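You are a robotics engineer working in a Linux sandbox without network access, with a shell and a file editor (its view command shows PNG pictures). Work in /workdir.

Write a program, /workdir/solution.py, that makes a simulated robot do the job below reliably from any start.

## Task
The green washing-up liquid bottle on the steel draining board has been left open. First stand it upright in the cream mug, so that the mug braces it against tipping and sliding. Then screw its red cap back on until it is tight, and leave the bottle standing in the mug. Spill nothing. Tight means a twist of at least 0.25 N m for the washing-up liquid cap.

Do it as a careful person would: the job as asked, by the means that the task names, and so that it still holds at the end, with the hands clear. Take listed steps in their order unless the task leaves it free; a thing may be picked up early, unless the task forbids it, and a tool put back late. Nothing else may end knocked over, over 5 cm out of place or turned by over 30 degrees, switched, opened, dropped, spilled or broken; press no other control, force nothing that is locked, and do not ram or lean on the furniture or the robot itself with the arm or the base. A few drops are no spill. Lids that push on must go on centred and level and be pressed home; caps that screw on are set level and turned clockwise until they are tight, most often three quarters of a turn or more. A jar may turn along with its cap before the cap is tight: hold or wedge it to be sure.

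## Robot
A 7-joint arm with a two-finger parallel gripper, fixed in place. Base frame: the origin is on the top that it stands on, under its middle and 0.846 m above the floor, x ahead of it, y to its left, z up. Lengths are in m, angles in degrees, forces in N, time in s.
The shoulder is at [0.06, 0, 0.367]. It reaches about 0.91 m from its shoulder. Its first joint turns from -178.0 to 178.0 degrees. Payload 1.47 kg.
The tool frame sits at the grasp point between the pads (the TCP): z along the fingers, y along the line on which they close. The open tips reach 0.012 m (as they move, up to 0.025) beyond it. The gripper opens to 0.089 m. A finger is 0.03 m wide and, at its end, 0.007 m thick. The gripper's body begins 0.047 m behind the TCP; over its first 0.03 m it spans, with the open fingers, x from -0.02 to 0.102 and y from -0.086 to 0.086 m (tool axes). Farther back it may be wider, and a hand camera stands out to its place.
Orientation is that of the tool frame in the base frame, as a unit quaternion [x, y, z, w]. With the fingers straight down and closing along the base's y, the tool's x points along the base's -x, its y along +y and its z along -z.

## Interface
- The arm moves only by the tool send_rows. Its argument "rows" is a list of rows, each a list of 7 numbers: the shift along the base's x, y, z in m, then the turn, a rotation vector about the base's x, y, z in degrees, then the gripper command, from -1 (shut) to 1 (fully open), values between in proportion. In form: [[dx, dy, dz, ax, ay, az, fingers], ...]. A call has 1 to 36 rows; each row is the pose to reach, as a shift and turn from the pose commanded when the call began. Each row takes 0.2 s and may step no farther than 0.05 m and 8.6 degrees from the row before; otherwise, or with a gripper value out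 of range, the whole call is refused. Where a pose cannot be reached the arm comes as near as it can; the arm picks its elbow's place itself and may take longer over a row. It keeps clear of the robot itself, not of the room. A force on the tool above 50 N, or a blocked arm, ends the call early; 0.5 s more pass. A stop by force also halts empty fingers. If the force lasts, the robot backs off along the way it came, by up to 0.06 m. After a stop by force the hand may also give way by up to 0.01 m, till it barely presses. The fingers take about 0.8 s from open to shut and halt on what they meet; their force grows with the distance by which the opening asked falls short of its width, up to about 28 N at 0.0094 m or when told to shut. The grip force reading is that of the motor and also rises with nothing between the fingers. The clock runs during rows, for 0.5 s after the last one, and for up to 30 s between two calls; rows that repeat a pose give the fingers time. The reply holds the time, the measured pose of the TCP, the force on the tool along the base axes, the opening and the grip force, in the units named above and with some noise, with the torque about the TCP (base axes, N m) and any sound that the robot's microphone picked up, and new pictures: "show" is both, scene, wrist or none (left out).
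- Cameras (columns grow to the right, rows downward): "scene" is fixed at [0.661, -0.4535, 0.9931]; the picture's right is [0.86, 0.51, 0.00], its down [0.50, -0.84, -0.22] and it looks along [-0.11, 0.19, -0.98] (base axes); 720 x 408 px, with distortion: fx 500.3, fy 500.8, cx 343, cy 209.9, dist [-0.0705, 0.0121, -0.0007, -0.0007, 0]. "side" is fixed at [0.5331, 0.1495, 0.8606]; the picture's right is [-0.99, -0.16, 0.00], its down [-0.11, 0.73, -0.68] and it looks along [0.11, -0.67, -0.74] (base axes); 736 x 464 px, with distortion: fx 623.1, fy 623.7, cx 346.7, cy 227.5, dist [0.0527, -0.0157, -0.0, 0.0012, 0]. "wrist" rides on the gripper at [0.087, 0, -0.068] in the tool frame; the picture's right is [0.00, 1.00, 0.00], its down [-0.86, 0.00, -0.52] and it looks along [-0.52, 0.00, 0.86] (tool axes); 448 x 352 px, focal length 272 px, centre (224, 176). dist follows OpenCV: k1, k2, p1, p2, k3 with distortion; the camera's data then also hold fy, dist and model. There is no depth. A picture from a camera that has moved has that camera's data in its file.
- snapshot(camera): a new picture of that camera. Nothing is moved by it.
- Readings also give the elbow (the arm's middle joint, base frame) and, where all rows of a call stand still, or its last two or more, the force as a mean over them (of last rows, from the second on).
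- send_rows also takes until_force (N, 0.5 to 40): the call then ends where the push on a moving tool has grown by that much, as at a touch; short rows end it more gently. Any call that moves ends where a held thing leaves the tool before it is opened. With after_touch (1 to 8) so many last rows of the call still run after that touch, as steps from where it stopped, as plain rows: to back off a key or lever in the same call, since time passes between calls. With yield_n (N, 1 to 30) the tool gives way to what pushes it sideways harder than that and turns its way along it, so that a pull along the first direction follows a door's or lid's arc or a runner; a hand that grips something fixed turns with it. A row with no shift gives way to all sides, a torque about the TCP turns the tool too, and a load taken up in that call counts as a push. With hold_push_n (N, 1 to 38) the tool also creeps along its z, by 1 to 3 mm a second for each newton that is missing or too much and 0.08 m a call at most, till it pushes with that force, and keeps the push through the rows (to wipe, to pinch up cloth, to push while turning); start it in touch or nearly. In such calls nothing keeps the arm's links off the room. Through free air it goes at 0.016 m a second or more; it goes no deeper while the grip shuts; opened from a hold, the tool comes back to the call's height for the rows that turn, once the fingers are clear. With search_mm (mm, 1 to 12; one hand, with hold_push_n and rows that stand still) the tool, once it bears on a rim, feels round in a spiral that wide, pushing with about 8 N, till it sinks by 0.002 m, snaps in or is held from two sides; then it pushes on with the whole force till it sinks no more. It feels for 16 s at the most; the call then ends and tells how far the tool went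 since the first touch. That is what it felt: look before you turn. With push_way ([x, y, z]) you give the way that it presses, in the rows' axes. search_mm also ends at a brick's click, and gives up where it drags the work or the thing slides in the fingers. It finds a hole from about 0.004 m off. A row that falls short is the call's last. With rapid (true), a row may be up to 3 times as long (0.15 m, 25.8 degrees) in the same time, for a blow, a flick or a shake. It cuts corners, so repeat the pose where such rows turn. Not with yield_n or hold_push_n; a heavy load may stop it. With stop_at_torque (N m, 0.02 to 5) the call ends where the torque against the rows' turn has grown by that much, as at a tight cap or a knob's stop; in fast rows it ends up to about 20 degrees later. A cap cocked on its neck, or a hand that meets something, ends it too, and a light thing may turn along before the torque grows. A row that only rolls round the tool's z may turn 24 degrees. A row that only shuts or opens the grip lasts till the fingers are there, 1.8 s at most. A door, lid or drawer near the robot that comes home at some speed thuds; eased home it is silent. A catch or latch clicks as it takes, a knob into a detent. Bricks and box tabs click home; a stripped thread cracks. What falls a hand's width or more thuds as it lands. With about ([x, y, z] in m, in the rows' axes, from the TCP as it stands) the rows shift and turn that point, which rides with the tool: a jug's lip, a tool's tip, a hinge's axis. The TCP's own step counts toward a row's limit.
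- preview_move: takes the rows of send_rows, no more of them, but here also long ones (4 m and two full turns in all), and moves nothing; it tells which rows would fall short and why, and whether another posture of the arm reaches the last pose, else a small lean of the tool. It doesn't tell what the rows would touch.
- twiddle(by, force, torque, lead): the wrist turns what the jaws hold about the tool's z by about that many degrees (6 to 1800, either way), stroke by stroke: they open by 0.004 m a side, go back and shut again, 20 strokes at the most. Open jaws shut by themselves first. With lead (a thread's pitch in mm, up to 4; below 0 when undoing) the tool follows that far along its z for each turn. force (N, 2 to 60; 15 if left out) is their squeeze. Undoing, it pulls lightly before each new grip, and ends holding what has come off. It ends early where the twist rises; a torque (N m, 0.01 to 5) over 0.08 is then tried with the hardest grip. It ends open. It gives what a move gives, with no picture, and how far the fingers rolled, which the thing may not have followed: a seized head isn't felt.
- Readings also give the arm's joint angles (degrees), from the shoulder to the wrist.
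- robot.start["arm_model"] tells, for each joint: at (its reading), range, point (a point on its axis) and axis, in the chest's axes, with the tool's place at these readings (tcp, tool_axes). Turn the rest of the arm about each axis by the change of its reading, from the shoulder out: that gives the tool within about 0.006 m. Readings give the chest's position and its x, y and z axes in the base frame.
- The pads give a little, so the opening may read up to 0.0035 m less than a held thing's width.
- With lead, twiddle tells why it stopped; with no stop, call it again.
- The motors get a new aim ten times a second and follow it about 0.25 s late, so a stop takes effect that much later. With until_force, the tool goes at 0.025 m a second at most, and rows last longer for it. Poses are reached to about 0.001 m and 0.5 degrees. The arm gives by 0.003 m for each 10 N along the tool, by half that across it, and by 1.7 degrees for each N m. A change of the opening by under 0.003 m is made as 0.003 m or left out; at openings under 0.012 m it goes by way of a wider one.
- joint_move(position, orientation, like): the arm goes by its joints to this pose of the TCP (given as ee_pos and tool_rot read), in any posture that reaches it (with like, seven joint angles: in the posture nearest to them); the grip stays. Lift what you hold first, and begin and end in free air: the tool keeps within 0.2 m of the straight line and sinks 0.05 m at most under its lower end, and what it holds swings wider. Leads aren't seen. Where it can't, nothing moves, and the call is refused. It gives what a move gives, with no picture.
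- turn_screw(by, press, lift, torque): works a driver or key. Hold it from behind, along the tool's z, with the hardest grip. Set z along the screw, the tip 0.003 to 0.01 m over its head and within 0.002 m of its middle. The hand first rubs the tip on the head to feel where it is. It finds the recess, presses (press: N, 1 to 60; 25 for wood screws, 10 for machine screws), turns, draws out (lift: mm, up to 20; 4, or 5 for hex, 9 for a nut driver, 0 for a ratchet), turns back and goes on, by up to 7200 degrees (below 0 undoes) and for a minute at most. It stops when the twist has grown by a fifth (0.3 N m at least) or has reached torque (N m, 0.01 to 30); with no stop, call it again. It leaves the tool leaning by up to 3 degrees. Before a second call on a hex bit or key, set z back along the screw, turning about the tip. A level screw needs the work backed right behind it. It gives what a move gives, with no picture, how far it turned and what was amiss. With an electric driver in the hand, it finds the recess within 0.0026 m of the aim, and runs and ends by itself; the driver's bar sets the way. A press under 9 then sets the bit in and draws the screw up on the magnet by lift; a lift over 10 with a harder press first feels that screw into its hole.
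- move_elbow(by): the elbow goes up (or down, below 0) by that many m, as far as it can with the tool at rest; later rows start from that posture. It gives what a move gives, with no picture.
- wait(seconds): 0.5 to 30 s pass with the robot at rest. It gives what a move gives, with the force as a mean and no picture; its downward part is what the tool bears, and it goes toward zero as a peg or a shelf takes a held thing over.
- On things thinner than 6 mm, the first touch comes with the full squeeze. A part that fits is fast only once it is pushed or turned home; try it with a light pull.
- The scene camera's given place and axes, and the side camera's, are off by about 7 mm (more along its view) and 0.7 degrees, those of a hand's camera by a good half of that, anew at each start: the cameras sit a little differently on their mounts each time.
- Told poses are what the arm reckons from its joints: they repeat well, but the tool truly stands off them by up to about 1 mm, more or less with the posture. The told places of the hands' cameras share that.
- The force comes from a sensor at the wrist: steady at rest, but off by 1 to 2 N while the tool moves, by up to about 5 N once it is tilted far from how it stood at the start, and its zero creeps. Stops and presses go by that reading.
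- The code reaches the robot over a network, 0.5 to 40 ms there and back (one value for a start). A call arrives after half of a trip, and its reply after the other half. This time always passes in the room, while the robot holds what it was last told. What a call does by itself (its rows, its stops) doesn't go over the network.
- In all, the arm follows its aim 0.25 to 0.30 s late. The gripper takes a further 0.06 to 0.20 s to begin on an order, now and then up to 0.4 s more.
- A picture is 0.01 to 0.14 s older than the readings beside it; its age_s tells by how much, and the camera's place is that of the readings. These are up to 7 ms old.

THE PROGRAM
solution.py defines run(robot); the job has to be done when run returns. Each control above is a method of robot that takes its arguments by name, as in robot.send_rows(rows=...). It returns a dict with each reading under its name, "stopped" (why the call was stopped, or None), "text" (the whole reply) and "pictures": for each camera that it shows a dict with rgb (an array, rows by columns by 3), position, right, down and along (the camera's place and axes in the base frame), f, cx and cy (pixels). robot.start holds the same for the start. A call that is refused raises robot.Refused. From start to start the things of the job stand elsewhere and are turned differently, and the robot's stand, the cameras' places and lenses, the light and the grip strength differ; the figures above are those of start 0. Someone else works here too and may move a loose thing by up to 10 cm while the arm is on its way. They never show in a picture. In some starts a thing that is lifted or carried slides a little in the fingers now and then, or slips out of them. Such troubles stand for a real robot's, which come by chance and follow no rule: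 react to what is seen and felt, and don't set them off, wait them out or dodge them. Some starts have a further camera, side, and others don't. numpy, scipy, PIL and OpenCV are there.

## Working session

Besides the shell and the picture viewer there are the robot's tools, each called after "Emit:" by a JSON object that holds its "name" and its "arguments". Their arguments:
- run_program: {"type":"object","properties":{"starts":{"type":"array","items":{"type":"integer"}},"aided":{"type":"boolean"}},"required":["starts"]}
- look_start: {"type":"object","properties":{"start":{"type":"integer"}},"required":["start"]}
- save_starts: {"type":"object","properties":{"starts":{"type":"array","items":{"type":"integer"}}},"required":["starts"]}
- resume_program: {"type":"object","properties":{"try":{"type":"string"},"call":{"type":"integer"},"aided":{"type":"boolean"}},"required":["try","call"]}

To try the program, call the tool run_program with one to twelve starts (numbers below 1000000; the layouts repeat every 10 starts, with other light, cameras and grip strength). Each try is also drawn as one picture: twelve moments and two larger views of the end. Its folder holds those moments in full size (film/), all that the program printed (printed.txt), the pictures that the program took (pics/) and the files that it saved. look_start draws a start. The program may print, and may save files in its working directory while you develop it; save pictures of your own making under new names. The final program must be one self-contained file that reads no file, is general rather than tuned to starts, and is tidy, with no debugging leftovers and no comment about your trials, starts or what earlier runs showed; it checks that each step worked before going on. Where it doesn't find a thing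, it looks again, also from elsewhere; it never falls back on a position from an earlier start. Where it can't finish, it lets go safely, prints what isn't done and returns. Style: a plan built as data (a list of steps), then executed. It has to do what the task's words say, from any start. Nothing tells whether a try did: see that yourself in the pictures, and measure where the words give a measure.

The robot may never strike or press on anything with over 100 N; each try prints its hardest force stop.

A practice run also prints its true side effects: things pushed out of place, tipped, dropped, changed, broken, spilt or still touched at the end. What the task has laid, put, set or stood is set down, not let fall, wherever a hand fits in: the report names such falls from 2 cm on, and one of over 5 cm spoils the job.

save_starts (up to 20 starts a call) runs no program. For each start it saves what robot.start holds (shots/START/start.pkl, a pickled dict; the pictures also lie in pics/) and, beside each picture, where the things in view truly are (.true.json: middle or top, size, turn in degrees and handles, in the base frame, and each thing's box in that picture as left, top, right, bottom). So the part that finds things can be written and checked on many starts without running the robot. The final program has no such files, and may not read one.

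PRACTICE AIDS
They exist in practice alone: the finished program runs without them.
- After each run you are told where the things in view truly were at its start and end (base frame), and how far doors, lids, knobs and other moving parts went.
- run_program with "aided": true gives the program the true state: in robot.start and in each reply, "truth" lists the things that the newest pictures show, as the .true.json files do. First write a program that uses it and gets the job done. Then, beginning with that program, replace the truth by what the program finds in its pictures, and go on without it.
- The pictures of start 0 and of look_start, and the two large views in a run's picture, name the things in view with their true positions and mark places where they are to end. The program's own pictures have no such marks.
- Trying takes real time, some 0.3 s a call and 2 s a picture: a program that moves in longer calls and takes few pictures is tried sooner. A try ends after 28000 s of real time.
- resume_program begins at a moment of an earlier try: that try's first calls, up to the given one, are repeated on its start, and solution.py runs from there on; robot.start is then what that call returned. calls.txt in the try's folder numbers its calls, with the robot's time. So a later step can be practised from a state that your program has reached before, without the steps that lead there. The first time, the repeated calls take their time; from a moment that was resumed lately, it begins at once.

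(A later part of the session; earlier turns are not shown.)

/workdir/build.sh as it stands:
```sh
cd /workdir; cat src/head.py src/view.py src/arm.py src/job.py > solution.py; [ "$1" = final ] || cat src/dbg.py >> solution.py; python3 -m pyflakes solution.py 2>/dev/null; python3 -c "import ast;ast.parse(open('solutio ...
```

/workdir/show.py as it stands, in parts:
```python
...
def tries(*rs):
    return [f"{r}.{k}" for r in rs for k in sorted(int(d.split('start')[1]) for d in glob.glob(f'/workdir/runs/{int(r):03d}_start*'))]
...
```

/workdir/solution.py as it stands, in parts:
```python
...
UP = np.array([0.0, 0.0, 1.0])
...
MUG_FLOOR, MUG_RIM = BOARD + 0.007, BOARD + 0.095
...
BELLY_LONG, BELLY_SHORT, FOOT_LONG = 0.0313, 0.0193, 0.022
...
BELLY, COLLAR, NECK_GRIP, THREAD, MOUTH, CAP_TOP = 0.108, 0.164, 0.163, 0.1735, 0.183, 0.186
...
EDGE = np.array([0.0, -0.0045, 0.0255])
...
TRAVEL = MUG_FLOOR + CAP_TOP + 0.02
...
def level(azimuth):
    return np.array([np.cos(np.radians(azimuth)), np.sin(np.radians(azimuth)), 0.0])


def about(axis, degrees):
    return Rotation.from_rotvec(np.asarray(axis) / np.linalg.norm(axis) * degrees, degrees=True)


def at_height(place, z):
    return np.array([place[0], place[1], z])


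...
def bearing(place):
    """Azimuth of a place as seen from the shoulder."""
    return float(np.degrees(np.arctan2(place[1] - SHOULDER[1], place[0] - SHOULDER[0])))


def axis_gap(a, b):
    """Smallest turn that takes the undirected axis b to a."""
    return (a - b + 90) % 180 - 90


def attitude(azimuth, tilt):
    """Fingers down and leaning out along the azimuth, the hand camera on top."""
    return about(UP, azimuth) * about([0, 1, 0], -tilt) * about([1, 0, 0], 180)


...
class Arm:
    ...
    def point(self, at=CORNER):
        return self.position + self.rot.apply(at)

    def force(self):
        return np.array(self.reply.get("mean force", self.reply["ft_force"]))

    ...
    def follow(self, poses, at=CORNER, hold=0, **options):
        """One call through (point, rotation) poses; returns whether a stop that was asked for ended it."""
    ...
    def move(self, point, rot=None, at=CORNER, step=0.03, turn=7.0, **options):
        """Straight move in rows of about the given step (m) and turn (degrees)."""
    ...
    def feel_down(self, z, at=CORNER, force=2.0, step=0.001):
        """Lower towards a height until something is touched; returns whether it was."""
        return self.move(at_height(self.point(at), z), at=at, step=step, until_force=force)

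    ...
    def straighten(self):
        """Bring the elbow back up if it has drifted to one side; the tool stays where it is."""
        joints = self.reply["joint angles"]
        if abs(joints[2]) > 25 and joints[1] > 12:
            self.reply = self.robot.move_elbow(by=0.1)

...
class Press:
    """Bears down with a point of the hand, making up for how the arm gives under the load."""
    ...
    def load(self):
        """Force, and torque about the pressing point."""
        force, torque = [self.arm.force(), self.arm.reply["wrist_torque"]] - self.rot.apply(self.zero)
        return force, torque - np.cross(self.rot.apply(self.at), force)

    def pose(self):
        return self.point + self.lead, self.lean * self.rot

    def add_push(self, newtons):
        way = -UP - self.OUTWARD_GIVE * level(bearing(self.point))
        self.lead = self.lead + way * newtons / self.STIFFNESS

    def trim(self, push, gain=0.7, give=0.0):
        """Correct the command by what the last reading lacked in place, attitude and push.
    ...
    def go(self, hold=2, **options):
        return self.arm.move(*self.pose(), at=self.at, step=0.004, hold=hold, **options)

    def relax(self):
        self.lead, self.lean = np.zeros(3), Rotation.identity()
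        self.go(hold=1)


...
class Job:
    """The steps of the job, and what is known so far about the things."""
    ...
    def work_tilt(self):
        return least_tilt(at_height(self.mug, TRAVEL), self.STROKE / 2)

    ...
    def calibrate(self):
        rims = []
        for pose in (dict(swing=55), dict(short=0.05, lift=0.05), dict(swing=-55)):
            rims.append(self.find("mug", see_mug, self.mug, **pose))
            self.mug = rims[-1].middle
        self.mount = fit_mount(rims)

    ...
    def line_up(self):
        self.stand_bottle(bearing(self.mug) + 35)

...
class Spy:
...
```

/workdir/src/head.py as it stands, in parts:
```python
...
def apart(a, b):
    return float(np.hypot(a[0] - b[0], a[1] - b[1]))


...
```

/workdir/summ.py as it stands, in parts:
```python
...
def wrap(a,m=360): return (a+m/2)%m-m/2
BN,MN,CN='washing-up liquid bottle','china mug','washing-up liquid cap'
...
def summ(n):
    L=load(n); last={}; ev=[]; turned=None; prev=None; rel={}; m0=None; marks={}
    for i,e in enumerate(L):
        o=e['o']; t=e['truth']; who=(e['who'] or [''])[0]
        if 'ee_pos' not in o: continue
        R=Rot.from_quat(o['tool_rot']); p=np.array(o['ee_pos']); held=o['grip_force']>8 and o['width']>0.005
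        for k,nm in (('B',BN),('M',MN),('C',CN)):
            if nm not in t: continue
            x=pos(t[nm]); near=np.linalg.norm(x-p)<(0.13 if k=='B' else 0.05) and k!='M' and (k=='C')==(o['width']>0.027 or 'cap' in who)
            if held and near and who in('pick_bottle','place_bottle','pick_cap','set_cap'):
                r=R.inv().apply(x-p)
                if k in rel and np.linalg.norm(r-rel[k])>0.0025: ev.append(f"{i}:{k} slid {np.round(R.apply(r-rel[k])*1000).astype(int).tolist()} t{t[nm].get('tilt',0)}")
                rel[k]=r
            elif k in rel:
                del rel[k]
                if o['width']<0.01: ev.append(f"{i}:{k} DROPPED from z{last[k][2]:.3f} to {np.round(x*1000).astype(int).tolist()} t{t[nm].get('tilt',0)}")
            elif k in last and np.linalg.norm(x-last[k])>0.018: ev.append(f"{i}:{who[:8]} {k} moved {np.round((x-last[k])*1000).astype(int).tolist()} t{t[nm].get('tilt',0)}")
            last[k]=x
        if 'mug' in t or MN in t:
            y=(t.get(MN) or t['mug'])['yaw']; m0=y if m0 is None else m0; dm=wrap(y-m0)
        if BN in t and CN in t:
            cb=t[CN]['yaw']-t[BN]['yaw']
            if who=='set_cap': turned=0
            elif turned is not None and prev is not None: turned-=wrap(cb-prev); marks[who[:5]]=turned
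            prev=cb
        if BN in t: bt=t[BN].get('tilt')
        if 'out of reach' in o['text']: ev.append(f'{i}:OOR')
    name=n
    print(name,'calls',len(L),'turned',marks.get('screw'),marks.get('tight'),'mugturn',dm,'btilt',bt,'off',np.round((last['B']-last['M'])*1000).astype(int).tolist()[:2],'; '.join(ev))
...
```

```bash
cd /workdir && for r in 022 023 024 025 026 027 028 029 030 031; do echo "== $r"; head -40 runs/${r}_start*/printed.txt | cut -c1-170 | grep -v '^$' | tail -14; done; cat e25.py | head -80
```

```text
== 022
 az -22 err [1.  0.4] roll -0.2 F [ 1.1 -0.  26.5] T [-0.03  0.03  0.02] cop [-24.  -2.] w 0.0195 | B [-8. -1.] 158.0 5 c-b -108.0 g-c -72 tip [0. 0.] M -152.0 
 az -27 err [-0.2 -0.5] roll 0.0 F [ 0.9 -0.2 27.1] T [-0.03  0.01  0.01] cop [-23.  -3.] w 0.0195 | B [-9. -4.] 153.0 5 c-b -108.0 g-c -72 tip [1. 1.] M -152.0 
 az -32 err [0.3 0.5] roll 0.1 F [ 1.1 -0.3 27.7] T [-0.08  0.01  0.01] cop [-24.  -5.] w 0.0195 | B [-8. -5.] 148.0 5 c-b -108.0 g-c -72 tip [0. 1.] M -152.0 
 az -37 err [-0.3  0.1] roll -0.1 F [ 1.  -0.  27.3] T [-0.03  0.02  0.02] cop [-23.  -7.] w 0.0195 | B [-8. -7.] 143.0 5 c-b -108.0 g-c -72 tip [0. 0.] M -152.0 
 az -42 err [-0.2  0. ] roll 0.3 F [ 1.  -0.4 27.8] T [-0.06  0.02  0.03] cop [-22.  -8.] w 0.0195 | B [-8. -9.] 138.0 5 c-b -108.0 g-c -72 tip [-0.  1.] M -152.0 
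 az -47 err [-0.1  0.2] roll -0.2 F [ 1.   0.1 27.1] T [-0.03 -0.    0.02] cop [-21. -12.] w 0.0195 | B [ -7. -10.] 133.0 5 c-b -107.0 g-c -73 tip [1. 1.] M -152.0 
 az -52 err [-0.4  0.1] roll 0.2 F [ 0.9  0.2 27.9] T [-0.03  0.01  0.12] cop [-21. -14.] w 0.02 | B [ -7. -11.] 132.0 5 c-b -111.0 g-c -73 tip [0. 0.] M -152.0 
 az -57 err [-0.3  0.4] roll -0.1 F [ 1.   0.9 26.9] T [ 0.03  0.02 -0.01] cop [-21. -18.] w 0.0168 | B [ -6. -13.] 132.0 5 c-b -113.0 g-c -76 tip [-1.  2.] M -152.0 
 az -62 err [-0.   0.4] roll 0.0 F [ 0.7  0.8 27.1] T [-0.01 -0.01  0.08] cop [-16. -20.] w 0.0176 | B [ -4. -14.] 131.0 5 c-b -113.0 g-c -80 tip [-1.  3.] M -152.0 
 az -67 err [-0.4 -0.7] roll -0.1 F [ 0.5  0.9 27.5] T [ 0.01 -0.    0.1 ] cop [-14. -23.] w 0.0179 | B [ -3. -15.] 130.0 5 c-b -112.0 g-c -85 tip [-2.  3.] M -152.0 
 az -72 err [-0.2 -0.5] roll -0.4 F [ 0.7  1.1 26.6] T [-0.01  0.01  0.06] cop [-14. -26.] w 0.0179 | B [ -2. -15.] 130.0 5 c-b -113.0 g-c -89 tip [-3.  3.] M -152.0 
 az -77 err [ 0.7 -0.5] roll -0.2 F [ 0.5  0.8 26.8] T [-0.07 -0.02  0.08] cop [-10. -27.] w 0.0179 | B [  0. -16.] 129.0 5 c-b -112.0 g-c -94 tip [-3.  4.] M -152.0 
 az -82 err [-0.2 -0.4] roll 0.0 F [ 0.9  0.3 27.3] T [-0.12  0.    0.07] cop [-12. -27.] w 0.0179 | B [  1. -16.] 129.0 5 c-b -113.0 g-c -98 tip [-3.  3.] M -152.0 
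 az -87 err [ 0.6 -1. ] roll -0.4 F [ 0.7  0.1 27.5] T [-0.15 -0.03  0.05] cop [ -7. -28.] w 0.0179 | B [  2. -17.] 128.0 6 c-b -113.0 g-c -102 tip [-3.  3.] M -152.0 
== 023
 az -17 err [ 0.6 -0.7] roll 0.4 F [-0.2  0.1  7.9] T [0.01 0.01 0.01] cop [4. 0.] w 0.0 | B [-0.  1.] 163.0 0 c-b -107.0 g-c -73 tip [ 1. -1.] M -152.0 
 az -17 err [ 0.8 -1. ] roll 0.4 F [ 0.4 -0.   9.5] T [-0.02  0.02 -0.01] cop [-25.  -2.] w 0.0 | B [-9.  1.] 163.0 5 c-b -107.0 g-c -73 tip [ 0. -0.] M -152.0 
 az -17 err [2.1 0.2] roll -0.2 F [ 1.1  0.1 22.7] T [ 0.   -0.02 -0.01] cop [-23.  -0.] w 0.0 | B [-8.  1.] 163.0 4 c-b -108.0 g-c -72 tip [1. 0.] M -152.0 
 az -17 err [ 0.2 -0.1] roll 0.1 F [ 1.1 -0.2 26.7] T [-0.03 -0.03 -0.01] cop [-22.   1.] w 0.0 | B [-9.  1.] 163.0 5 c-b -108.0 g-c -72 tip [ 0. -0.] M -152.0 
 az -31 err [-0.1  0.4] roll -0.3 F [ 1.2  0.  26.9] T [-0.02 -0.07 -0.  ] cop [-22.  -5.] w 0.0 | B [-9. -4.] 149.0 5 c-b -108.0 g-c -72 tip [ 0. -0.] M -152.0 
 az -45 err [0.3 0. ] roll 0.1 F [ 1.5  0.1 28.2] T [-0.03 -0.05  0.02] cop [-22. -11.] w 0.0 | B [ -7. -10.] 135.0 5 c-b -108.0 g-c -72 tip [0. 0.] M -152.0 
 az -50 err [-0.6  0.8] roll -0.1 F [ 1.2  0.4 27.9] T [ 0.01 -0.05  0.08] cop [-21. -12.] w 0.0 | B [ -8. -11.] 132.0 5 c-b -109.0 g-c -73 tip [ 0. -0.] M -152.0 
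 az -55 err [0.2 0.4] roll 0.0 F [ 1.1  0.8 27.2] T [ 0.13 -0.06  0.12] cop [-18. -13.] w 0.0 | B [ -6. -12.] 132.0 5 c-b -113.0 g-c -74 tip [-1.  0.] M -152.0 
 az -60 err [-0.5  0.6] roll 0.1 F [ 1.2  1.2 27.4] T [ 0.2  -0.06  0.12] cop [-18. -15.] w 0.0 | B [ -5. -12.] 131.0 4 c-b -113.0 g-c -78 tip [-1. -0.] M -152.0 
 az -65 err [0.5 0.6] roll -0.0 F [ 1.   1.6 26.4] T [ 0.21 -0.08  0.08] cop [-14. -19.] w 0.0 | B [ -3. -13.] 131.0 4 c-b -113.0 g-c -83 tip [-2.  0.] M -152.0 
 az -70 err [0.2 0.1] roll -0.0 F [ 1.1  2.1 27.7] T [ 0.28 -0.07  0.08] cop [-14. -21.] w 0.0 | B [ -1. -14.] 130.0 4 c-b -112.0 g-c -88 tip [-4.  0.] M -152.0 
 az -75 err [-0.9 -0.3] roll 0.1 F [ 1.   2.3 27.1] T [ 0.3  -0.07  0.06] cop [-13. -24.] w 0.0 | B [  0. -14.] 130.0 4 c-b -113.0 g-c -92 tip [-5.  0.] M -152.0 
 az -80 err [ 1.1 -0.3] roll -0.0 F [ 0.7  2.4 27. ] T [ 0.31 -0.1   0.05] cop [ -6. -25.] w 0.0 | B [  3. -14.] 130.0 4 c-b -113.0 g-c -97 tip [-5. -0.] M -152.0 
== 024
 az -17 err [-0.4 -0.9] roll 0.2 F [0.8 0.1 7.3] T [-0.   -0.04  0.01] cop [-16.  -3.] w 0.0888 | B [-1.  1.] 162.0 0 c-b -107.0 g-c -72 tip [0. 0.] M -152.0 
 az -17 err [-0.2 -0.5] roll 0.3 F [ 0.5 -0.1  9.2] T [-0.   -0.03  0.01] cop [-23.   3.] w 0.0893 | B [-9.  1.] 162.0 5 c-b -107.0 g-c -72 tip [0. 0.] M -152.0 
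 az -17 err [1.3 0.7] roll -0.4 F [ 1.1  0.3 21.8] T [ 0.06 -0.05  0.01] cop [-22.   2.] w 0.0893 | B [-9.  1.] 163.0 5 c-b -108.0 g-c -72 tip [0. 0.] M -152.0 
 az -17 err [ 0.5 -1. ] roll 0.1 F [ 1.2  0.2 26.6] T [ 0.06 -0.07  0.  ] cop [-22.   1.] w 0.0893 | B [-9.  1.] 163.0 5 c-b -108.0 g-c -72 tip [-0.  0.] M -152.0 
 az -31 err [ 0.2 -0.1] roll 0.1 F [ 1.2 -0.2 26.4] T [ 0.   -0.07  0.02] cop [-22.  -3.] w 0.0893 | B [-9. -5.] 149.0 5 c-b -108.0 g-c -72 tip [0. 0.] M -152.0 
 az -45 err [0.5 1.4] roll -0.4 F [ 1.5  0.2 29.4] T [ 0.04 -0.06  0.01] cop [-22.  -8.] w 0.0893 | B [ -7. -10.] 135.0 5 c-b -108.0 g-c -72 tip [-0.  1.] M -152.0 
 az -50 err [-0.5  0.9] roll 0.1 F [ 1.4  0.4 27.7] T [ 0.03 -0.07  0.07] cop [-21. -12.] w 0.0893 | B [ -7. -11.] 132.0 5 c-b -110.0 g-c -72 tip [0. 0.] M -152.0 
 az -55 err [-0.1  0.7] roll 0.0 F [ 1.1  1.4 27.5] T [ 0.25 -0.07  0.1 ] cop [-18. -13.] w 0.0893 | B [ -6. -12.] 131.0 5 c-b -112.0 g-c -74 tip [-1.  1.] M -152.0 
 az -60 err [-0.9  1.3] roll -0.1 F [ 1.2  1.9 27.1] T [ 0.32 -0.09  0.05] cop [-18. -14.] w 0.0893 | B [ -5. -12.] 131.0 4 c-b -113.0 g-c -78 tip [-2.  1.] M -152.0 
 az -65 err [ 0.5 -0.1] roll 0.2 F [ 1.1  2.4 27.5] T [ 0.38 -0.06  0.02] cop [-15. -19.] w 0.0893 | B [ -3. -13.] 131.0 4 c-b -113.0 g-c -83 tip [-2.  1.] M -152.0 
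 az -70 err [-0.1 -0.2] roll -0.4 F [ 1.2  2.8 27.7] T [ 0.41 -0.08  0.01] cop [-15. -22.] w 0.0893 | B [ -1. -14.] 131.0 4 c-b -113.0 g-c -88 tip [-4.  0.] M -152.0 
 az -75 err [-0.2 -0.9] roll -0.3 F [ 0.8  2.7 26.8] T [ 0.4  -0.06 -0.01] cop [-11. -24.] w 0.0893 | B [  0. -14.] 131.0 4 c-b -113.0 g-c -93 tip [-5. -0.] M -152.0 
 az -80 err [ 0.7 -0.3] roll -0.2 F [ 0.8  3.  28. ] T [ 0.41 -0.05 -0.01] cop [ -9. -26.] w 0.0893 | B [  3. -14.] 131.0 3 c-b -113.0 g-c -98 tip [-6. -1.] M -152.0 
== 025
 99.7 az -39 err [ 0.2 -0.1] F [ 2.1  0.2 31.4] T [-0.02 -0.01 -0.02] cop [-24.  -9.] | B [-6. -9.] 141.0 3 c-b -108.0 g-c -72 tip [1. 1.] M -152.0 
 100.9 az -43 err [0.2 0.9] F [ 2.3  0.2 31.5] T [-0.    0.02  0.01] cop [-25.  -9.] | B [-5. -9.] 138.0 3 c-b -108.0 g-c -73 tip [1. 1.] M -152.0 
 102.1 az -47 err [-0.4 -0.4] F [ 2.1  0.5 31.3] T [ 0.06  0.01 -0.  ] cop [-23. -12.] | B [ -5. -11.] 134.0 3 c-b -109.0 g-c -72 tip [0. 0.] M -152.0 
 103.3 az -51 err [-0.3  0. ] F [ 1.7  0.8 31.5] T [ 0.03 -0.01  0.13] cop [-20. -15.] | B [ -5. -11.] 132.0 3 c-b -111.0 g-c -72 tip [0. 0.] M -152.0 
 104.5 az -54 err [-0.7 -0.2] F [ 1.6  0.7 31.3] T [ 0.07 -0.04  0.13] cop [-19. -14.] | B [ -5. -11.] 132.0 4 c-b -113.0 g-c -73 tip [0. 1.] M -152.0 
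 105.7 az -57 err [-0.1 -0.3] F [ 1.7  0.5 31.1] T [ 0.01 -0.03  0.12] cop [-18. -15.] | B [ -4. -12.] 131.0 3 c-b -115.0 g-c -73 tip [-0.  0.] M -152.0 
 106.9 az -60 err [0.9 0.5] F [ 1.8  0.7 31.6] T [-0.03 -0.04  0.14] cop [-17. -17.] | B [ -3. -11.] 130.0 3 c-b -116.0 g-c -74 tip [-0.  0.] M -152.0 
 108.1 az -63 err [ 0.6 -0.8] F [ 1.8  0.8 30.9] T [ 0.03 -0.04  0.11] cop [-17. -18.] | B [ -2. -13.] 129.0 3 c-b -116.0 g-c -76 tip [-1.  0.] M -152.0 
 109.3 az -66 err [-0.5 -0.3] F [ 2.   0.6 31.1] T [-0.01 -0.03  0.14] cop [-19. -17.] | B [ -2. -12.] 128.0 3 c-b -116.0 g-c -78 tip [-1.  0.] M -152.0 
 110.5 az -69 err [-0.2 -0.3] F [ 1.8  0.6 31.5] T [-0.04 -0.05  0.16] cop [-16. -19.] | B [ -2. -12.] 128.0 3 c-b -117.0 g-c -80 tip [-2.  1.] M -152.0 
 111.7 az -72 err [-0.   0.2] F [ 2.   0.9 31.7] T [-0.1  -0.03  0.1 ] cop [-16. -23.] | B [ -1. -12.] 127.0 3 c-b -117.0 g-c -82 tip [-2. -0.] M -153.0 
 112.9 az -75 err [0.1 0.4] F [ 1.7  1.1 30.2] T [-0.05 -0.04  0.13] cop [-14. -23.] | B [ -0. -12.] 126.0 2 c-b -117.0 g-c -84 tip [-2.  0.] M -153.0 
 114.1 az -78 err [ 0.1 -0.1] F [ 1.8  1.4 31.7] T [ 0.   -0.03  0.13] cop [-13. -23.] | B [  1. -13.] 125.0 2 c-b -117.0 g-c -86 tip [-2.  1.] M -153.0 
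 117.1 az -88 err [ 0.4 -0.4] F [ 1.6  2.1 31.2] T [ 0.05 -0.05  0.1 ] cop [ -9. -26.] | B [  4. -12.] 122.0 2 c-b -122.0 g-c -88 tip [-2. -0.] M -153.0 
== 026
burst 155.9 az -42 err [3.  0.8] F [0.7 0.2 2.4] T [-0.05  0.02  0.01] cop [-64. -43.] | B [ 1. -7.] 158.0 2 c-b -120.0 g-c -80 tip [ 1. -0.] M -152.0 in row 7: the torqu
stopped in row 7: the torque grew by the amount asked; the commanded pose is now the measured one
adjusted [0. 1.] -174.0 6.81865049973376 0
leant 187.2 az 6 err [ 0.4 -0.4] F [ 1.6  0.3 28.8] T [ 0.09  0.   -0.  ] cop [-22.   2.] | B [-6.  2.] -173.0 3 c-b -120.0 g-c -61 tip [-1. -1.] M -152.0 
jam 31.8 193.5 az -24 err [ 0.4 -0.1] F [ 1.9 -0.3 28.7] T [-0.01  0.01  0.1 ] cop [-22.  -8.] | B [ -4. -10.] 157.0 3 c-b -120.0 g-c -61 tip [-0. -1.] M -152.0 
bal 194.7 az -24 err [ 0.4 -0.4] F [ 2.1 -0.2 29.4] T [-0.   -0.    0.04] cop [-23.  -9.] | B [ -4. -10.] 157.0 3 c-b -120.0 g-c -61 tip [-0. -1.] M -152.0 
burst 196.3 az -54 err [0.3 2.9] F [-0.1  1.2  2.7] T [-0.14 -0.03 -0.07] cop [  17. -150.] | B [ 1. -9.] 161.0 2 c-b -122.0 g-c -93 tip [ 0. -2.] M -152.0 in row 5: the 
stopped in row 5: the torque grew by the amount asked; the commanded pose is now the measured one
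adjusted [2. 0.] -172.0 6.81865049973376 0
leant 227.0 az 8 err [ 0.4 -0.6] F [ 1.5  0.4 28.5] T [ 0.08 -0.01 -0.01] cop [-19.  -1.] | B [-4. -0.] -172.0 4 c-b -121.0 g-c -59 tip [-0. -0.] M -152.0 
jam 31.9 231.0 az -14 err [0.  0.9] F [ 1.7  0.3 29.2] T [ 0.04 -0.02  0.08] cop [-19.  -7.] | B [-2. -7.] 168.0 3 c-b -121.0 g-c -61 tip [-1.  0.] M -152.0 
bal 232.2 az -14 err [ 0.2 -0.6] F [ 1.9  0.4 28. ] T [ 0.04 -0.03  0.01] cop [-20.  -9.] | B [-3. -8.] 168.0 3 c-b -121.0 g-c -61 tip [-1. -0.] M -152.0 
burst 234.0 az -44 err [2.2 1.4] F [0.2 0.5 2.6] T [-0.07 -0.07 -0.02] cop [ 10. -75.] | B [ 1. -9.] 161.0 2 c-b -122.0 g-c -83 tip [-0. -0.] M -152.0 in row 6: the torqu
stopped in row 6: the torque grew by the amount asked; the commanded pose is now the measured one
== 027
burst 122.9 az -36 err [-0.5 -0.4] F [ 1.7  0.3 28.8] T [-0.1   0.    0.11] cop [-17. -18.] | B [ -1. -11.] 163.0 3 c-b -121.0 g-c -78 tip [-0.  0.] M -152.0 
burst 125.5 az -48 err [-0.5  0.5] F [ 2.2  1.  30.5] T [-0.1   0.02  0.17] cop [-18. -22.] | B [  1. -11.] 161.0 3 c-b -122.0 g-c -87 tip [0. 1.] M -152.0 
adjusted [-1.  1.] -166.0 13.81865049973376 0
jam 31.4 164.7 az -16 err [ 0.2 -0.2] F [ 1.7  0.3 28.5] T [ 0.06 -0.01  0.16] cop [-21. -10.] | B [ -4. -12.] 165.0 3 c-b -122.0 g-c -59 tip [-1.  1.] M -152.0 
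burst 168.5 az -28 err [-0.4  0.2] F [ 1.9  0.2 28.6] T [-0.05 -0.01  0.15] cop [-21. -15.] | B [ -2. -11.] 163.0 3 c-b -122.0 g-c -69 tip [-2.  1.] M -153.0 
burst 171.1 az -40 err [0.5 0.3] F [ 1.9  0.4 30. ] T [-0.07  0.01  0.17] cop [-17. -18.] | B [  0. -11.] 161.0 3 c-b -123.0 g-c -78 tip [-2.  1.] M -153.0 
adjusted [-2.  0.] -166.0 13.81865049973376 0
jam 31.3 210.4 az -16 err [0.1 0.7] F [ 1.8  0.2 28.4] T [0.   0.03 0.15] cop [-24. -12.] | B [ -5. -11.] 166.0 3 c-b -122.0 g-c -60 tip [-1.  0.] M -154.0 
burst 214.1 az -28 err [ 0.2 -0.1] F [ 1.7  0.4 29.6] T [-0.07  0.03  0.16] cop [-20. -19.] | B [ -1. -12.] 163.0 3 c-b -122.0 g-c -69 tip [-2. -0.] M -154.0 
burst 216.7 az -40 err [-0.1  0.9] F [ 1.9  1.3 29.6] T [-0.03  0.04  0.17] cop [-19. -24.] | B [  0. -11.] 161.0 3 c-b -123.0 g-c -78 tip [-1. -0.] M -154.0 
adjusted [-2. -1.] -166.0 13.81865049973376 0
jam 31.3 256.3 az -16 err [0.2 0.9] F [ 1.7  0.5 28.5] T [0.06 0.03 0.17] cop [-23. -13.] | B [ -4. -12.] 166.0 3 c-b -122.0 g-c -60 tip [-1. -1.] M -154.0 
burst 259.9 az -36 err [-0.1 -0.4] F [ 2.1  0.9 30.2] T [-0.01  0.05  0.11] cop [-22. -21.] | B [ -1. -12.] 163.0 3 c-b -125.0 g-c -74 tip [-1. -0.] M -155.0 
burst 262.3 az -56 err [ 0.5 -0.3] F [ 1.9  1.3 30.8] T [-0.07  0.05  0.14] cop [-14. -27.] | B [  3. -12.] 161.0 3 c-b -126.0 g-c -91 tip [ 1. -0.] M -156.0 
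== 028
0.2 145.3 az -33 err [1.1 0.7] F [0.6 0.3 4.8] T [ 0.05 -0.05 -0.02] cop [-20. -15.] | B [  1. -11.] 162.0 1 c-b -112.0 g-c -83 tip [-7. -1.] M -152.0 in row 6: the torqu
0.0189
pre 148.2 az -23 err [ 1.3 -0.4] F [0.2 0.  3. ] T [ 0.06 -0.04 -0.01] cop [-8.  8.] | B [ -1. -11.] 162.0 1 c-b -112.0 g-c -73 tip [-8.  0.] M -152.0 in row 9: the held 
0.016
0.25 149.2 az -35 err [2.5 0.1] F [-0.6 -0.1  1.8] T [-0.03 -0.08 -0.01] cop [103. -21.] | B [ 4. -9.] 161.0 1 c-b -111.0 g-c -85 tip [-10.  -3.] M -152.0 in row 3: the t
0.0195
pre 151.8 az -23 err [-1.8 -0.8] F [ 1.3  0.2 25.7] T [ 0.07 -0.02 -0.  ] cop [-20. -11.] | B [ -3. -10.] 161.0 2 c-b -111.0 g-c -73 tip [-6. -2.] M -152.0 
0.0216
0.3 154.4 az -47 err [-8.9 -5. ] F [ 0.1  0.  -0.2] T [ 0.01 -0.   -0.01] cop [-25. -16.] | B [ 7. -8.] 161.0 1 c-b -112.0 g-c -96 tip [-21. -14.] M -152.0 in row 6: the 
0.0344
pre 156.3 az -29 err [-7.7 -2.4] F [-1.  -0.2  3.9] T [ 0.06 -0.07 -0.01] cop [44. 10.] | B [  2. -10.] 160.0 0 c-b -111.0 g-c -78 tip [-19.  -4.] M -152.0 
0.0371
0.35 160.9 az -53 err [-6.2 -5.4] F [-0.8 -0.4  3.8] T [ 0.09 -0.08 -0.  ] cop [45. 21.] | B [ 7. -9.] 160.0 1 c-b -111.0 g-c -102 tip [-18. -10.] M -152.0 
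0.0371
== 029
30 1.5 [(0.03, 'row 3')]
30 4 []
30 8 []
30 20 [(0.05, 'row 2'), (0.03, 'row 2')]
0 1.5 []
0 4 []
0 8 []
0 20 []
== 030
adjusted [-1.  0.] -161.0 18.896528399359674 0
jam 31.1 119.8 az -11 err [-0.6  0.5] F [ 1.9  0.4 28.4] T [ 0.03 -0.02  0.11] cop [-23. -11.] | B [ -5. -10.] 171.0 3 c-b -110.0 g-c -72 tip [-1.  0.] M -152.0 
burst 123.6 az -59 err [ 0.4 -0.5] F [ 1.7  0.8 31.7] T [-0.15  0.02  0.13] cop [-14. -23.] | B [  1. -11.] 156.0 4 c-b -128.0 g-c -87 tip [0. 1.] M -163.0 
adjusted [-1.  1.] -161.0 18.538437471543073 0
jam 32.1 164.1 az -15 err [0.8 0.9] F [ 1.7  0.1 28.9] T [ 0.01 -0.03  0.2 ] cop [-19. -11.] | B [ -4. -11.] 168.0 3 c-b -129.0 g-c -54 tip [-0. -0.] M -163.0 
burst 168.1 az -57 err [ 1.1 -0.9] F [ 2.4  0.  33.4] T [-0.18 -0.01  0.13] cop [-17. -19.] | B [ -0. -12.] 148.0 3 c-b -131.0 g-c -74 tip [1. 1.] M -179.0 
adjusted [0. 0.] -162.0 18.106326858271565 0
jam 31.8 206.2 az -8 err [-0.1  0.4] F [ 2.1  0.1 29. ] T [0.03 0.02 0.08] cop [-23.  -9.] | B [ -4. -10.] 173.0 3 c-b -131.0 g-c -50 tip [-1.  0.] M -179.0 
burst 209.2 az -56 err [ 3.6 -1.4] F [-0.1  0.9  0.9] T [-0.12 -0.09  0.01] cop [  99. -313.] | B [  1. -11.] 143.0 2 c-b -131.0 g-c -68 tip [-1.  0.] M 160.0 in row 7: t
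adjusted [-3.  1.] -163.0 17.60194041256603 0
jam 29.1 248.1 az -17 err [0.4 0.6] F [ 1.5  0.6 29.1] T [0.04 0.05 0.15] cop [-22. -14.] | B [ -5. -11.] 165.0 4 c-b -130.0 g-c -52 tip [-1. -0.] M 160.0 
burst 252.0 az -65 err [ 0.1 -2.9] F [ 1.4  0.8 30.9] T [-0.09  0.01  0.12] cop [-19. -24.] | B [ -2. -13.] 132.0 4 c-b -131.0 g-c -66 tip [-3. -1.] M 132.0 
== 031
STEP stand the bottle in the mug
STEP pick up the cap
STEP set the cap on the neck
cap touch 0.1739609666357786
STEP screw the cap down
stroke (array([-2.1 ,  1.35, 12.96]), array([-0.0281575 , -0.18506398, -0.00604895])) 0.17232423559881496
stroke (array([-1.8 ,  0.55, 13.26]), array([-0.19149709, -0.12471265, -0.01510579])) 0.17221232312423282
stroke (array([-1.4 ,  1.55, 12.86]), array([-0.00490954, -0.18289734, -0.02897998])) 0.17191677984648862
stroke (array([-1.7 , -1.35, 14.46]), array([-0.01648322, -0.1185308 ,  0.02926431])) 0.1720232814759901
stroke (array([-2.2 , -0.85, 15.36]), array([-0.00936395, -0.1223067 ,  0.01976163])) 0.17221346979627428
stroke (array([-3.7 , -0.25, 14.96]), array([-0.20996786,  0.03866802,  0.01348836])) 0.17232215552995106
stroke (array([-1.6 , -1.05, 14.26]), array([-0.07678517, -0.14582528,  0.00817161])) 0.17292328147599012
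stroke (array([-2.7 , -1.05, 15.86]), array([-0.11122081, -0.10707583,  0.02199711])) 0.17322217531449655
FAILED the cap did not seat
def lean(a,flat,d=0.012,N=29):
    C=a.C(); az=azim(C); az+=wrap(a.byaw()-az,180); m=-U(az); A=a.B()+0.022*m
    s=Edge(a,[C[0],C[1],0.257],az,30); show=s.show; s.show=lambda:0
    if flat: s.corner=np.array([0,0,0.0245]); s.R=tool(az,0)*Z(-90)
    a.go(*s.pose(),g=G(0.021) if flat else -1,hold=4); s.zero()
    a.go(a.p+[0,0,-0.02],step=0.001,until_force=2); s.P[2]=s.state()[0][2]
    s.adapt(10); s.go()
    s.P+=d*m; n=np.array([0,0,0.186])+d*m
    if flat: s.R=RV(np.cross([0,0,1],m),np.degrees(d/0.186))*s.R
    for f in (15,N-2,N):
        s.adapt(f,0.7*(f>15)); s.go()
    return s,show,A,n
def run(robot):
    a=Arm(robot); quiet(a); a.snap('wrist')
    s,show,A,n=lean(a,False)
    for th,t in ((0.12,-4),(0.08,4),(0.05,-4),(0.03,4)):
        poses=[]
        for i in range(5): s.P=A+Z(t).apply(s.P-A); s.R=Z(t)*s.R; poses.append(s.pose())
        path(a,poses,stop_at_torque=th,show='wrist'); show(th)
        if a.last['stopped']: break
    s.off*=0; s.Q=Rot.identity()
    if not a.last['stopped']: a.go(*s.pose(),step=0.005)
    a.go(a.p+[0,0,0.03],step=0.003,show='wrist')
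    adjust(a,azim(a.M())+35,-0.001)
    s,show,A,n=lean(a,True); show('flat')
    for i in range(12):
        s.adapt(29); t=14 if i==0 else 4
        s.P=A+Z(-t).apply(s.P-A); s.R=Z(-t)*s.R; n=Z(-t).apply(n); s.go()
        if s.state()[3][2]>0.05: break
    show('jam')
    for th in (0.15,0.2,0.25,0.30,0.35):
        a.g=G(a.last['width']); s.go(); show('pre'); print(a.last['width'])
        poses=[s.pose(7),s.pose(14),s.pose(14)]
        for i in range(12): s.R=RV(n,-1.0 if th<0.26 else -2)*s.R; poses.append(s.pose(14))
        poses+=[s.pose(14),s.pose(7),s.pose(0)]
        path(a,poses,hold=2,show='wrist',stop_at_torque=float(th-s.state()[3][2])); show(th); print(a.last['width'])
        if a.last['stopped']:
            R=s.state()[1]; s.R=RV(n,(R*s.R.inv()).as_rotvec(degrees=True)[2])*s.R
```

```bash
cd /workdir && sed -i "s/if 'out of reach' in o\['text'\]: ev/if 'out of reach' in o['text'] and e['name']=='send_rows': ev/" summ.py && python3 - <<'E'
from summ import *
for n in tries(33):
    L=load(n); i=[i for i,e in enumerate(L) if e['who'][:1]==['tighten']][0]; t=L[i]['truth']; 
    j=[j for j,e in enumerate(L) if e['who'][:1]==['set_cap']][-1]; u=L[j]['truth']
    print(n,i,'zero c-b',wrap(u[CN]['yaw']-u[BN]['yaw']), 'set_cap calls',sum(e['who'][:1]==['set_cap'] for e in L))
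L=load('33.23'); print(L[43]['o']['text'][:700]); print(L[42]['o']['joint angles'])
E
sed -n '86,90p' runs/033_start23/calls.txt
cat > src/exp.py <<'E'

def wrapd(a): return (a+180)%360-180
def tighten2(self, ramp, turns, swing_by=34, lean=0.012):
    arm = self.arm
    azimuth = bearing(self.mug) + axis_gap(self.heading, bearing(self.mug))
    inward = -level(azimuth)
    heel = at_height(self.bottle, MUG_FLOOR) + FOOT_LONG * inward
    rot = attitude(azimuth, self.work_tilt()) * about([0, 0, 1], -90)
    arm.opening = 0
    arm.move(at_height(self.bottle, TRAVEL + 0.005), rot, EDGE, turn=8)
    arm.straighten()
    arm.move(at_height(self.bottle, MUG_FLOOR + CAP_TOP + 0.006), rot, EDGE, step=0.01, hold=2)
    press = Press(arm, EDGE)
    arm.feel_down(MUG_FLOOR + CAP_TOP - 0.008, EDGE)
    press.point[2] = arm.point(EDGE)[2]
    press.trim(10, gain=0); press.go(); press.trim(15)
    press.point += lean * inward
    axis = CAP_TOP * UP + lean * inward
    press.go()
    for push in (26, 28): press.trim(push); press.go()
    for turn in (22,swing_by-22):
        press.trim(28)
        swing = about(UP, -turn)
        press.point, press.rot, axis = heel + swing.apply(press.point - heel), swing * press.rot, swing.apply(axis)
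        press.go()
    note(self,'jam')
    press.trim(28)
    poses = []
    for more, turn in [(m,0) for m in ramp]+[(0,t) for t in turns]+[(0,0)]+[(-(sum(ramp)+3)/2,0)]*2:
        press.add_push(more)
        press.rot = about(axis, -turn) * press.rot
        poses.append(press.pose())
    try: st=arm.follow(poses, EDGE, rapid=True)
    except Failed as e: st=True; print(str(e)[:100])
    note(self,'burst %s %s'%(ramp,turns))
    if not st: press.relax()
    arm.move(arm.point(EDGE) - at_height(axis, 0), at=EDGE, step=0.003)
    arm.move(at_height(arm.point(EDGE), TRAVEL + 0.005), at=EDGE, step=0.004)
def note(job,tag):
    t=job.robot.truth; B,C,M=t['washing-up liquid bottle'],t['washing-up liquid cap'],t['mug']
    print(tag,'turned',(ZERO-C['yaw']+B['yaw'])%360,'B',B['yaw'],'t',B['tilt'],'M',M['yaw'],M['centre'][:2],'F',job.arm.force().round(0))
def run(robot):
    spy=Spy(robot); job=Job(spy); job.mug=np.array(MUG); job.calibrate()
    for a in ROUNDS:
        job.line_up(); tighten2(job,*a)
E
cat > exp.sh <<'E'
cd /workdir; sh build.sh; cat src/exp.py >> solution.py; echo "$1" >> solution.py
E
```

```text
33.20 88 zero c-b 35.0 set_cap calls 4
33.21 80 zero c-b 36.0 set_cap calls 4
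33.22 80 zero c-b 34.0 set_cap calls 4
33.23 89 zero c-b 31.0 set_cap calls 4
33.24 88 zero c-b 19.0 set_cap calls 4
33.25 83 zero c-b -152.0 set_cap calls 4
33.26 119 zero c-b 14.0 set_cap calls 4
33.27 94 zero c-b 173.0 set_cap calls 5
33.28 80 zero c-b -147.0 set_cap calls 4
33.29 88 zero c-b -154.0 set_cap calls 4
t: 89.4
ee_pos: [0.6365, -0.2393, 0.2945]
tool_rot: [0.817, -0.515, 0.217, 0.139]
ft_force: [0.5, 0.3, -0.4]
wrist_torque: [-0.07, 0.04, -0.05]
width: 0.0456
grip_force: 0.1
joint angles: [20.5, 24.3, -42.4, 107.1, -10.3, 34.4, 55.6]
elbow: [0.2189, 0.0212, 0.6179]
out of reach, approached as far as the arm can: row 1
chest position: [-0.0001, -0.0, 0.3669]
chest axes: [[1.0, 0.0, 0.0], [0.0, 1.0, 0.0], [0.0, 0.0, 1.0]]
[32.9, 31.2, -57.2, 107.2, 6.5, 34.0, 44.4]
86 163.3 s send_rows
87 164.2 s move_elbow
88 166.1 s send_rows
89 170.8 s send_rows
90 172.8 s send_rows
```

```bash
cd /workdir && python3 - <<'E'
p='/workdir/src/exp.py'; s=open(p).read()
s=s.replace("""    spy=Spy(robot); job=Job(spy); job.mug=np.array(MUG); job.calibrate()""","""    global ZERO
    spy=Spy(robot); job=Job(spy); spy.snapshot(camera='wrist'); job.mug=np.array(spy.truth['washing-up liquid bottle']['centre'][:2]); job.calibrate()
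    T=[(.7,-.247,35),(.706,-.178,36),(.792,-.206,34),(.638,-.242,31),(.754,-.209,19),(.824,-.17,-152),(.634,-.247,14),(.648,-.274,173),(.718,-.18,-147),(.674,-.209,-154)]
    ZERO=min(T,key=lambda t:apart(t,job.mug))[2]""")
open(p,'w').write(s)
E
sh exp.sh "ROUNDS=[((7,6,0),(24,24)),((8,8,0),(24,24)),((9,9,0),(25,25))]"
```

```text
858 solution.py
```

Emit:
{"name": "resume_program", "arguments": {"try": "033_start23", "call": 88, "aided": true}}

```text
start 23: the program ran to its end; ended at 293 s after 74 calls; force stops 2, the hardest at 61 N; side effects: none; picture: runs/034_start23/film.png
truly, at the start (base frame, m): washing-up liquid bottle middle [0.811, -0.323, 0.143], turned 90.0 degrees; china mug top [0.638, -0.242, 0.059], turned 166.0 degrees; mug middle [0.62, -0.237, 0.099], turned 166.0 degrees
truly, at the end (base frame, m): washing-up liquid bottle middle [0.632, -0.256, 0.15], turned -27.0 degrees; china mug top [0.636, -0.25, 0.059], turned 146.0 degrees; washing-up liquid cap middle [0.632, -0.257, 0.237], turned 94.0 degrees; mug middle [0.622, -0.24, 0.099], turned 146.0 degrees
truly, parts that move: cold tap spout turns from 0 (shut) to 60 (open) degrees: 0 at the start, 0 to 0 on the way, 0 at the end; cold tap lever turns from 0 (shut) to 60 (open) degrees: -0 at the start, -0 to -0 on the way, -0 at the end; pedal bin lid turns from 0 (shut) to 75 (open) degrees: -0 at the start, -0 to -0 on the way, -0 at the end
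jam turned 254.0 B -13.0 t 4 M 166.0 [0.62, -0.237] F [ 1. -0. 27.]
burst (7, 6, 0) (24, 24) turned 270.0 B -28.0 t 4 M 156.0 [0.62, -0.239] F [ 2. -1. 28.]
jam turned 271.0 B -19.0 t 3 M 155.0 [0.62, -0.239] F [ 1. -1. 28.]
stopped in row 5: the force on the tool passed its limit at 56 N (the readings are from after the st
burst (8, 8, 0) (24, 24) turned 270.0 B -25.0 t 1 M 153.0 [0.62, -0.239] F [1. 0. 2.]
jam turned 270.0 B -21.0 t 2 M 153.0 [0.62, -0.239] F [ 2. -1. 28.]
stopped in row 5: the force on the tool passed its limit at 61 N (the readings are from after the st
burst (9, 9, 0) (25, 25) turned 271.0 B -26.0 t 0 M 146.0 [0.622, -0.24] F [2. 0. 4.]
```

Emit:
{"name": "resume_program", "arguments": {"try": "033_start25", "call": 82, "aided": true}}

```text
start 25: the program ran to its end; ended at 298 s after 80 calls; force stops 1, the hardest at 52 N; side effects: china mug was pushed out of place; picture: runs/035_start25/film.png
truly, at the start (base frame, m): washing-up liquid bottle middle [0.66, -0.39, 0.143], turned 26.0 degrees; china mug top [0.824, -0.17, 0.059], turned -44.0 degrees
truly, at the end (base frame, m): washing-up liquid bottle middle [0.821, -0.193, 0.15], turned 149.0 degrees; china mug top [0.826, -0.188, 0.059], turned -91.0 degrees; washing-up liquid cap middle [0.821, -0.193, 0.237], turned 88.0 degrees; mug middle [0.826, -0.206, 0.099], turned -91.0 degrees; cold tap lever middle [1.194, -0.248, 0.109], turned to -0.0 degrees (shut 0.0, open 60.0)
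truly, parts that move: cold tap lever turns from 0 (shut) to 60 (open) degrees: -0 at the start, -0 to -0 on the way, -0 at the end; pedal bin lid turns from 0 (shut) to 75 (open) degrees: -0 at the start, -0 to -0 on the way, -0 at the end
jam turned 254.0 B 177.0 t 3 M -45.0 [0.837, -0.183] F [ 1. -0. 27.]
burst (7, 6, 0) (24, 24) turned 270.0 B 165.0 t 3 M -51.0 [0.836, -0.186] F [ 1. -0. 27.]
jam turned 270.0 B 177.0 t 3 M -51.0 [0.836, -0.187] F [ 1.  0. 27.]
burst (8, 8, 0) (24, 24) turned 270.0 B 151.0 t 3 M -68.0 [0.832, -0.196] F [ 0. -0. 28.]
jam turned 270.0 B 171.0 t 3 M -68.0 [0.832, -0.196] F [ 1.  0. 27.]
stopped in row 6: the force on the tool passed its limit at 52 N (the readings are from after the st
burst (9, 9, 0) (25, 25) turned 270.0 B 150.0 t 2 M -91.0 [0.826, -0.206] F [1. 3. 3.]
```

```bash
cd /workdir && sh exp.sh "ROUNDS=[((7,6,0),(24,24)),((7,6,0),(16,16))]"
```

```text
858 solution.py
```

Emit:
{"name": "resume_program", "arguments": {"try": "033_start20", "call": 87, "aided": true}}

```text
start 20: the program ran to its end; ended at 246 s after 43 calls; force stops 0; side effects: none; picture: runs/036_start20/film.png
truly, at the start (base frame, m): washing-up liquid bottle middle [0.733, -0.46, 0.143], turned -173.0 degrees; china mug top [0.7, -0.247, 0.059], turned -152.0 degrees
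truly, at the end (base frame, m): washing-up liquid bottle middle [0.699, -0.263, 0.15], turned -14.0 degrees; china mug top [0.701, -0.254, 0.059], turned -166.0 degrees; washing-up liquid cap middle [0.699, -0.263, 0.237], turned 112.0 degrees; mug middle [0.684, -0.258, 0.099], turned -166.0 degrees
truly, parts that move: pedal bin lid turns from 0 (shut) to 75 (open) degrees: -0 at the start, -0 to -0 on the way, -0 at the end
jam turned 253.0 B -8.0 t 3 M -152.0 [0.684, -0.256] F [ 1.  1. 27.]
burst (7, 6, 0) (24, 24) turned 268.0 B -29.0 t 3 M -163.0 [0.684, -0.257] F [ 1. -1. 28.]
jam turned 269.0 B -8.0 t 3 M -163.0 [0.684, -0.258] F [ 1.  1. 27.]
burst (7, 6, 0) (16, 16) turned 269.0 B -14.0 t 3 M -166.0 [0.684, -0.258] F [ 1.  1. 28.]
```

Emit:
{"name": "resume_program", "arguments": {"try": "033_start22", "call": 79, "aided": true}}

```text
start 22: the program ran to its end; ended at 240 s after 43 calls; force stops 0; side effects: none; picture: runs/037_start22/film.png
truly, at the start (base frame, m): washing-up liquid bottle middle [0.614, -0.235, 0.143], turned 144.0 degrees; china mug top [0.792, -0.206, 0.059], turned -179.0 degrees
truly, at the end (base frame, m): washing-up liquid bottle middle [0.79, -0.224, 0.15], turned -17.0 degrees; china mug top [0.793, -0.214, 0.059], turned 163.0 degrees; washing-up liquid cap middle [0.79, -0.224, 0.237], turned 110.0 degrees; mug middle [0.776, -0.209, 0.099], turned 163.0 degrees; cold tap spout middle [1.16, -0.192, 0.273], turned to 0.0 degrees (shut 0.0, open 60.0); cold tap lever middle [1.159, -0.284, 0.109], turned to -0.0 degrees (shut 0.0, open 60.0)
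truly, parts that move: cold tap spout turns from 0 (shut) to 60 (open) degrees: 0 at the start, 0 to 0 on the way, 0 at the end; cold tap lever turns from 0 (shut) to 60 (open) degrees: -0 at the start, -0 to -0 on the way, -0 at the end
jam turned 253.0 B -3.0 t 3 M -179.0 [0.774, -0.207] F [ 1.  1. 27.]
burst (7, 6, 0) (24, 24) turned 267.0 B -25.0 t 2 M 170.0 [0.775, -0.208] F [ 1. -0. 27.]
jam turned 266.0 B -7.0 t 3 M 170.0 [0.775, -0.208] F [ 1.  1. 27.]
burst (7, 6, 0) (16, 16) turned 267.0 B -17.0 t 2 M 163.0 [0.776, -0.209] F [ 1.  0. 27.]
```

Emit:
{"name": "resume_program", "arguments": {"try": "033_start27", "call": 93, "aided": true}}

```text
start 27: the program ran to its end; ended at 256 s after 42 calls; force stops 1, the hardest at 53 N; side effects: none; picture: runs/038_start27/film.png
truly, at the start (base frame, m): washing-up liquid bottle middle [0.648, -0.507, 0.143], turned 50.0 degrees; china mug top [0.648, -0.274, 0.059], turned 74.0 degrees
truly, at the end (base frame, m): washing-up liquid bottle middle [0.643, -0.29, 0.15], turned 151.0 degrees; china mug top [0.648, -0.281, 0.059], turned 59.0 degrees; washing-up liquid cap middle [0.643, -0.29, 0.237], turned 54.0 degrees; mug middle [0.657, -0.266, 0.099], turned 59.0 degrees
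jam turned 253.0 B 166.0 t 3 M 74.0 [0.653, -0.257] F [ 2. -0. 27.]
stopped in row 7: the force on the tool passed its limit at 53 N (the readings are from after the st
burst (7, 6, 0) (24, 24) turned 270.0 B 152.0 t 2 M 67.0 [0.655, -0.261] F [ 0. -0.  4.]
jam turned 269.0 B 163.0 t 3 M 67.0 [0.655, -0.261] F [ 2. -0. 28.]
burst (7, 6, 0) (16, 16) turned 270.0 B 151.0 t 2 M 59.0 [0.657, -0.266] F [ 2. -1. 30.]
```

Emit:
{"name": "resume_program", "arguments": {"try": "033_start28", "call": 79, "aided": true}}

```text
start 28: the program ran to its end; ended at 250 s after 53 calls; force stops 0; side effects: none; picture: runs/039_start28/film.png
truly, at the start (base frame, m): washing-up liquid bottle middle [0.641, -0.24, 0.143], turned 11.0 degrees; china mug top [0.718, -0.18, 0.059], turned 31.0 degrees
truly, at the end (base frame, m): washing-up liquid bottle middle [0.718, -0.195, 0.15], turned 170.0 degrees; china mug top [0.719, -0.186, 0.059], turned 17.0 degrees; washing-up liquid cap middle [0.718, -0.195, 0.237], turned 113.0 degrees; mug middle [0.736, -0.18, 0.099], turned 17.0 degrees
jam turned 254.0 B 174.0 t 4 M 31.0 [0.733, -0.171] F [ 2.  0. 28.]
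burst (7, 6, 0) (24, 24) turned 270.0 B 161.0 t 4 M 22.0 [0.735, -0.177] F [ 2. -1. 30.]
jam turned 270.0 B 177.0 t 2 M 22.0 [0.735, -0.177] F [ 2.  1. 27.]
burst (7, 6, 0) (16, 16) turned 271.0 B 170.0 t 2 M 17.0 [0.736, -0.18] F [ 2. -0. 27.]
```

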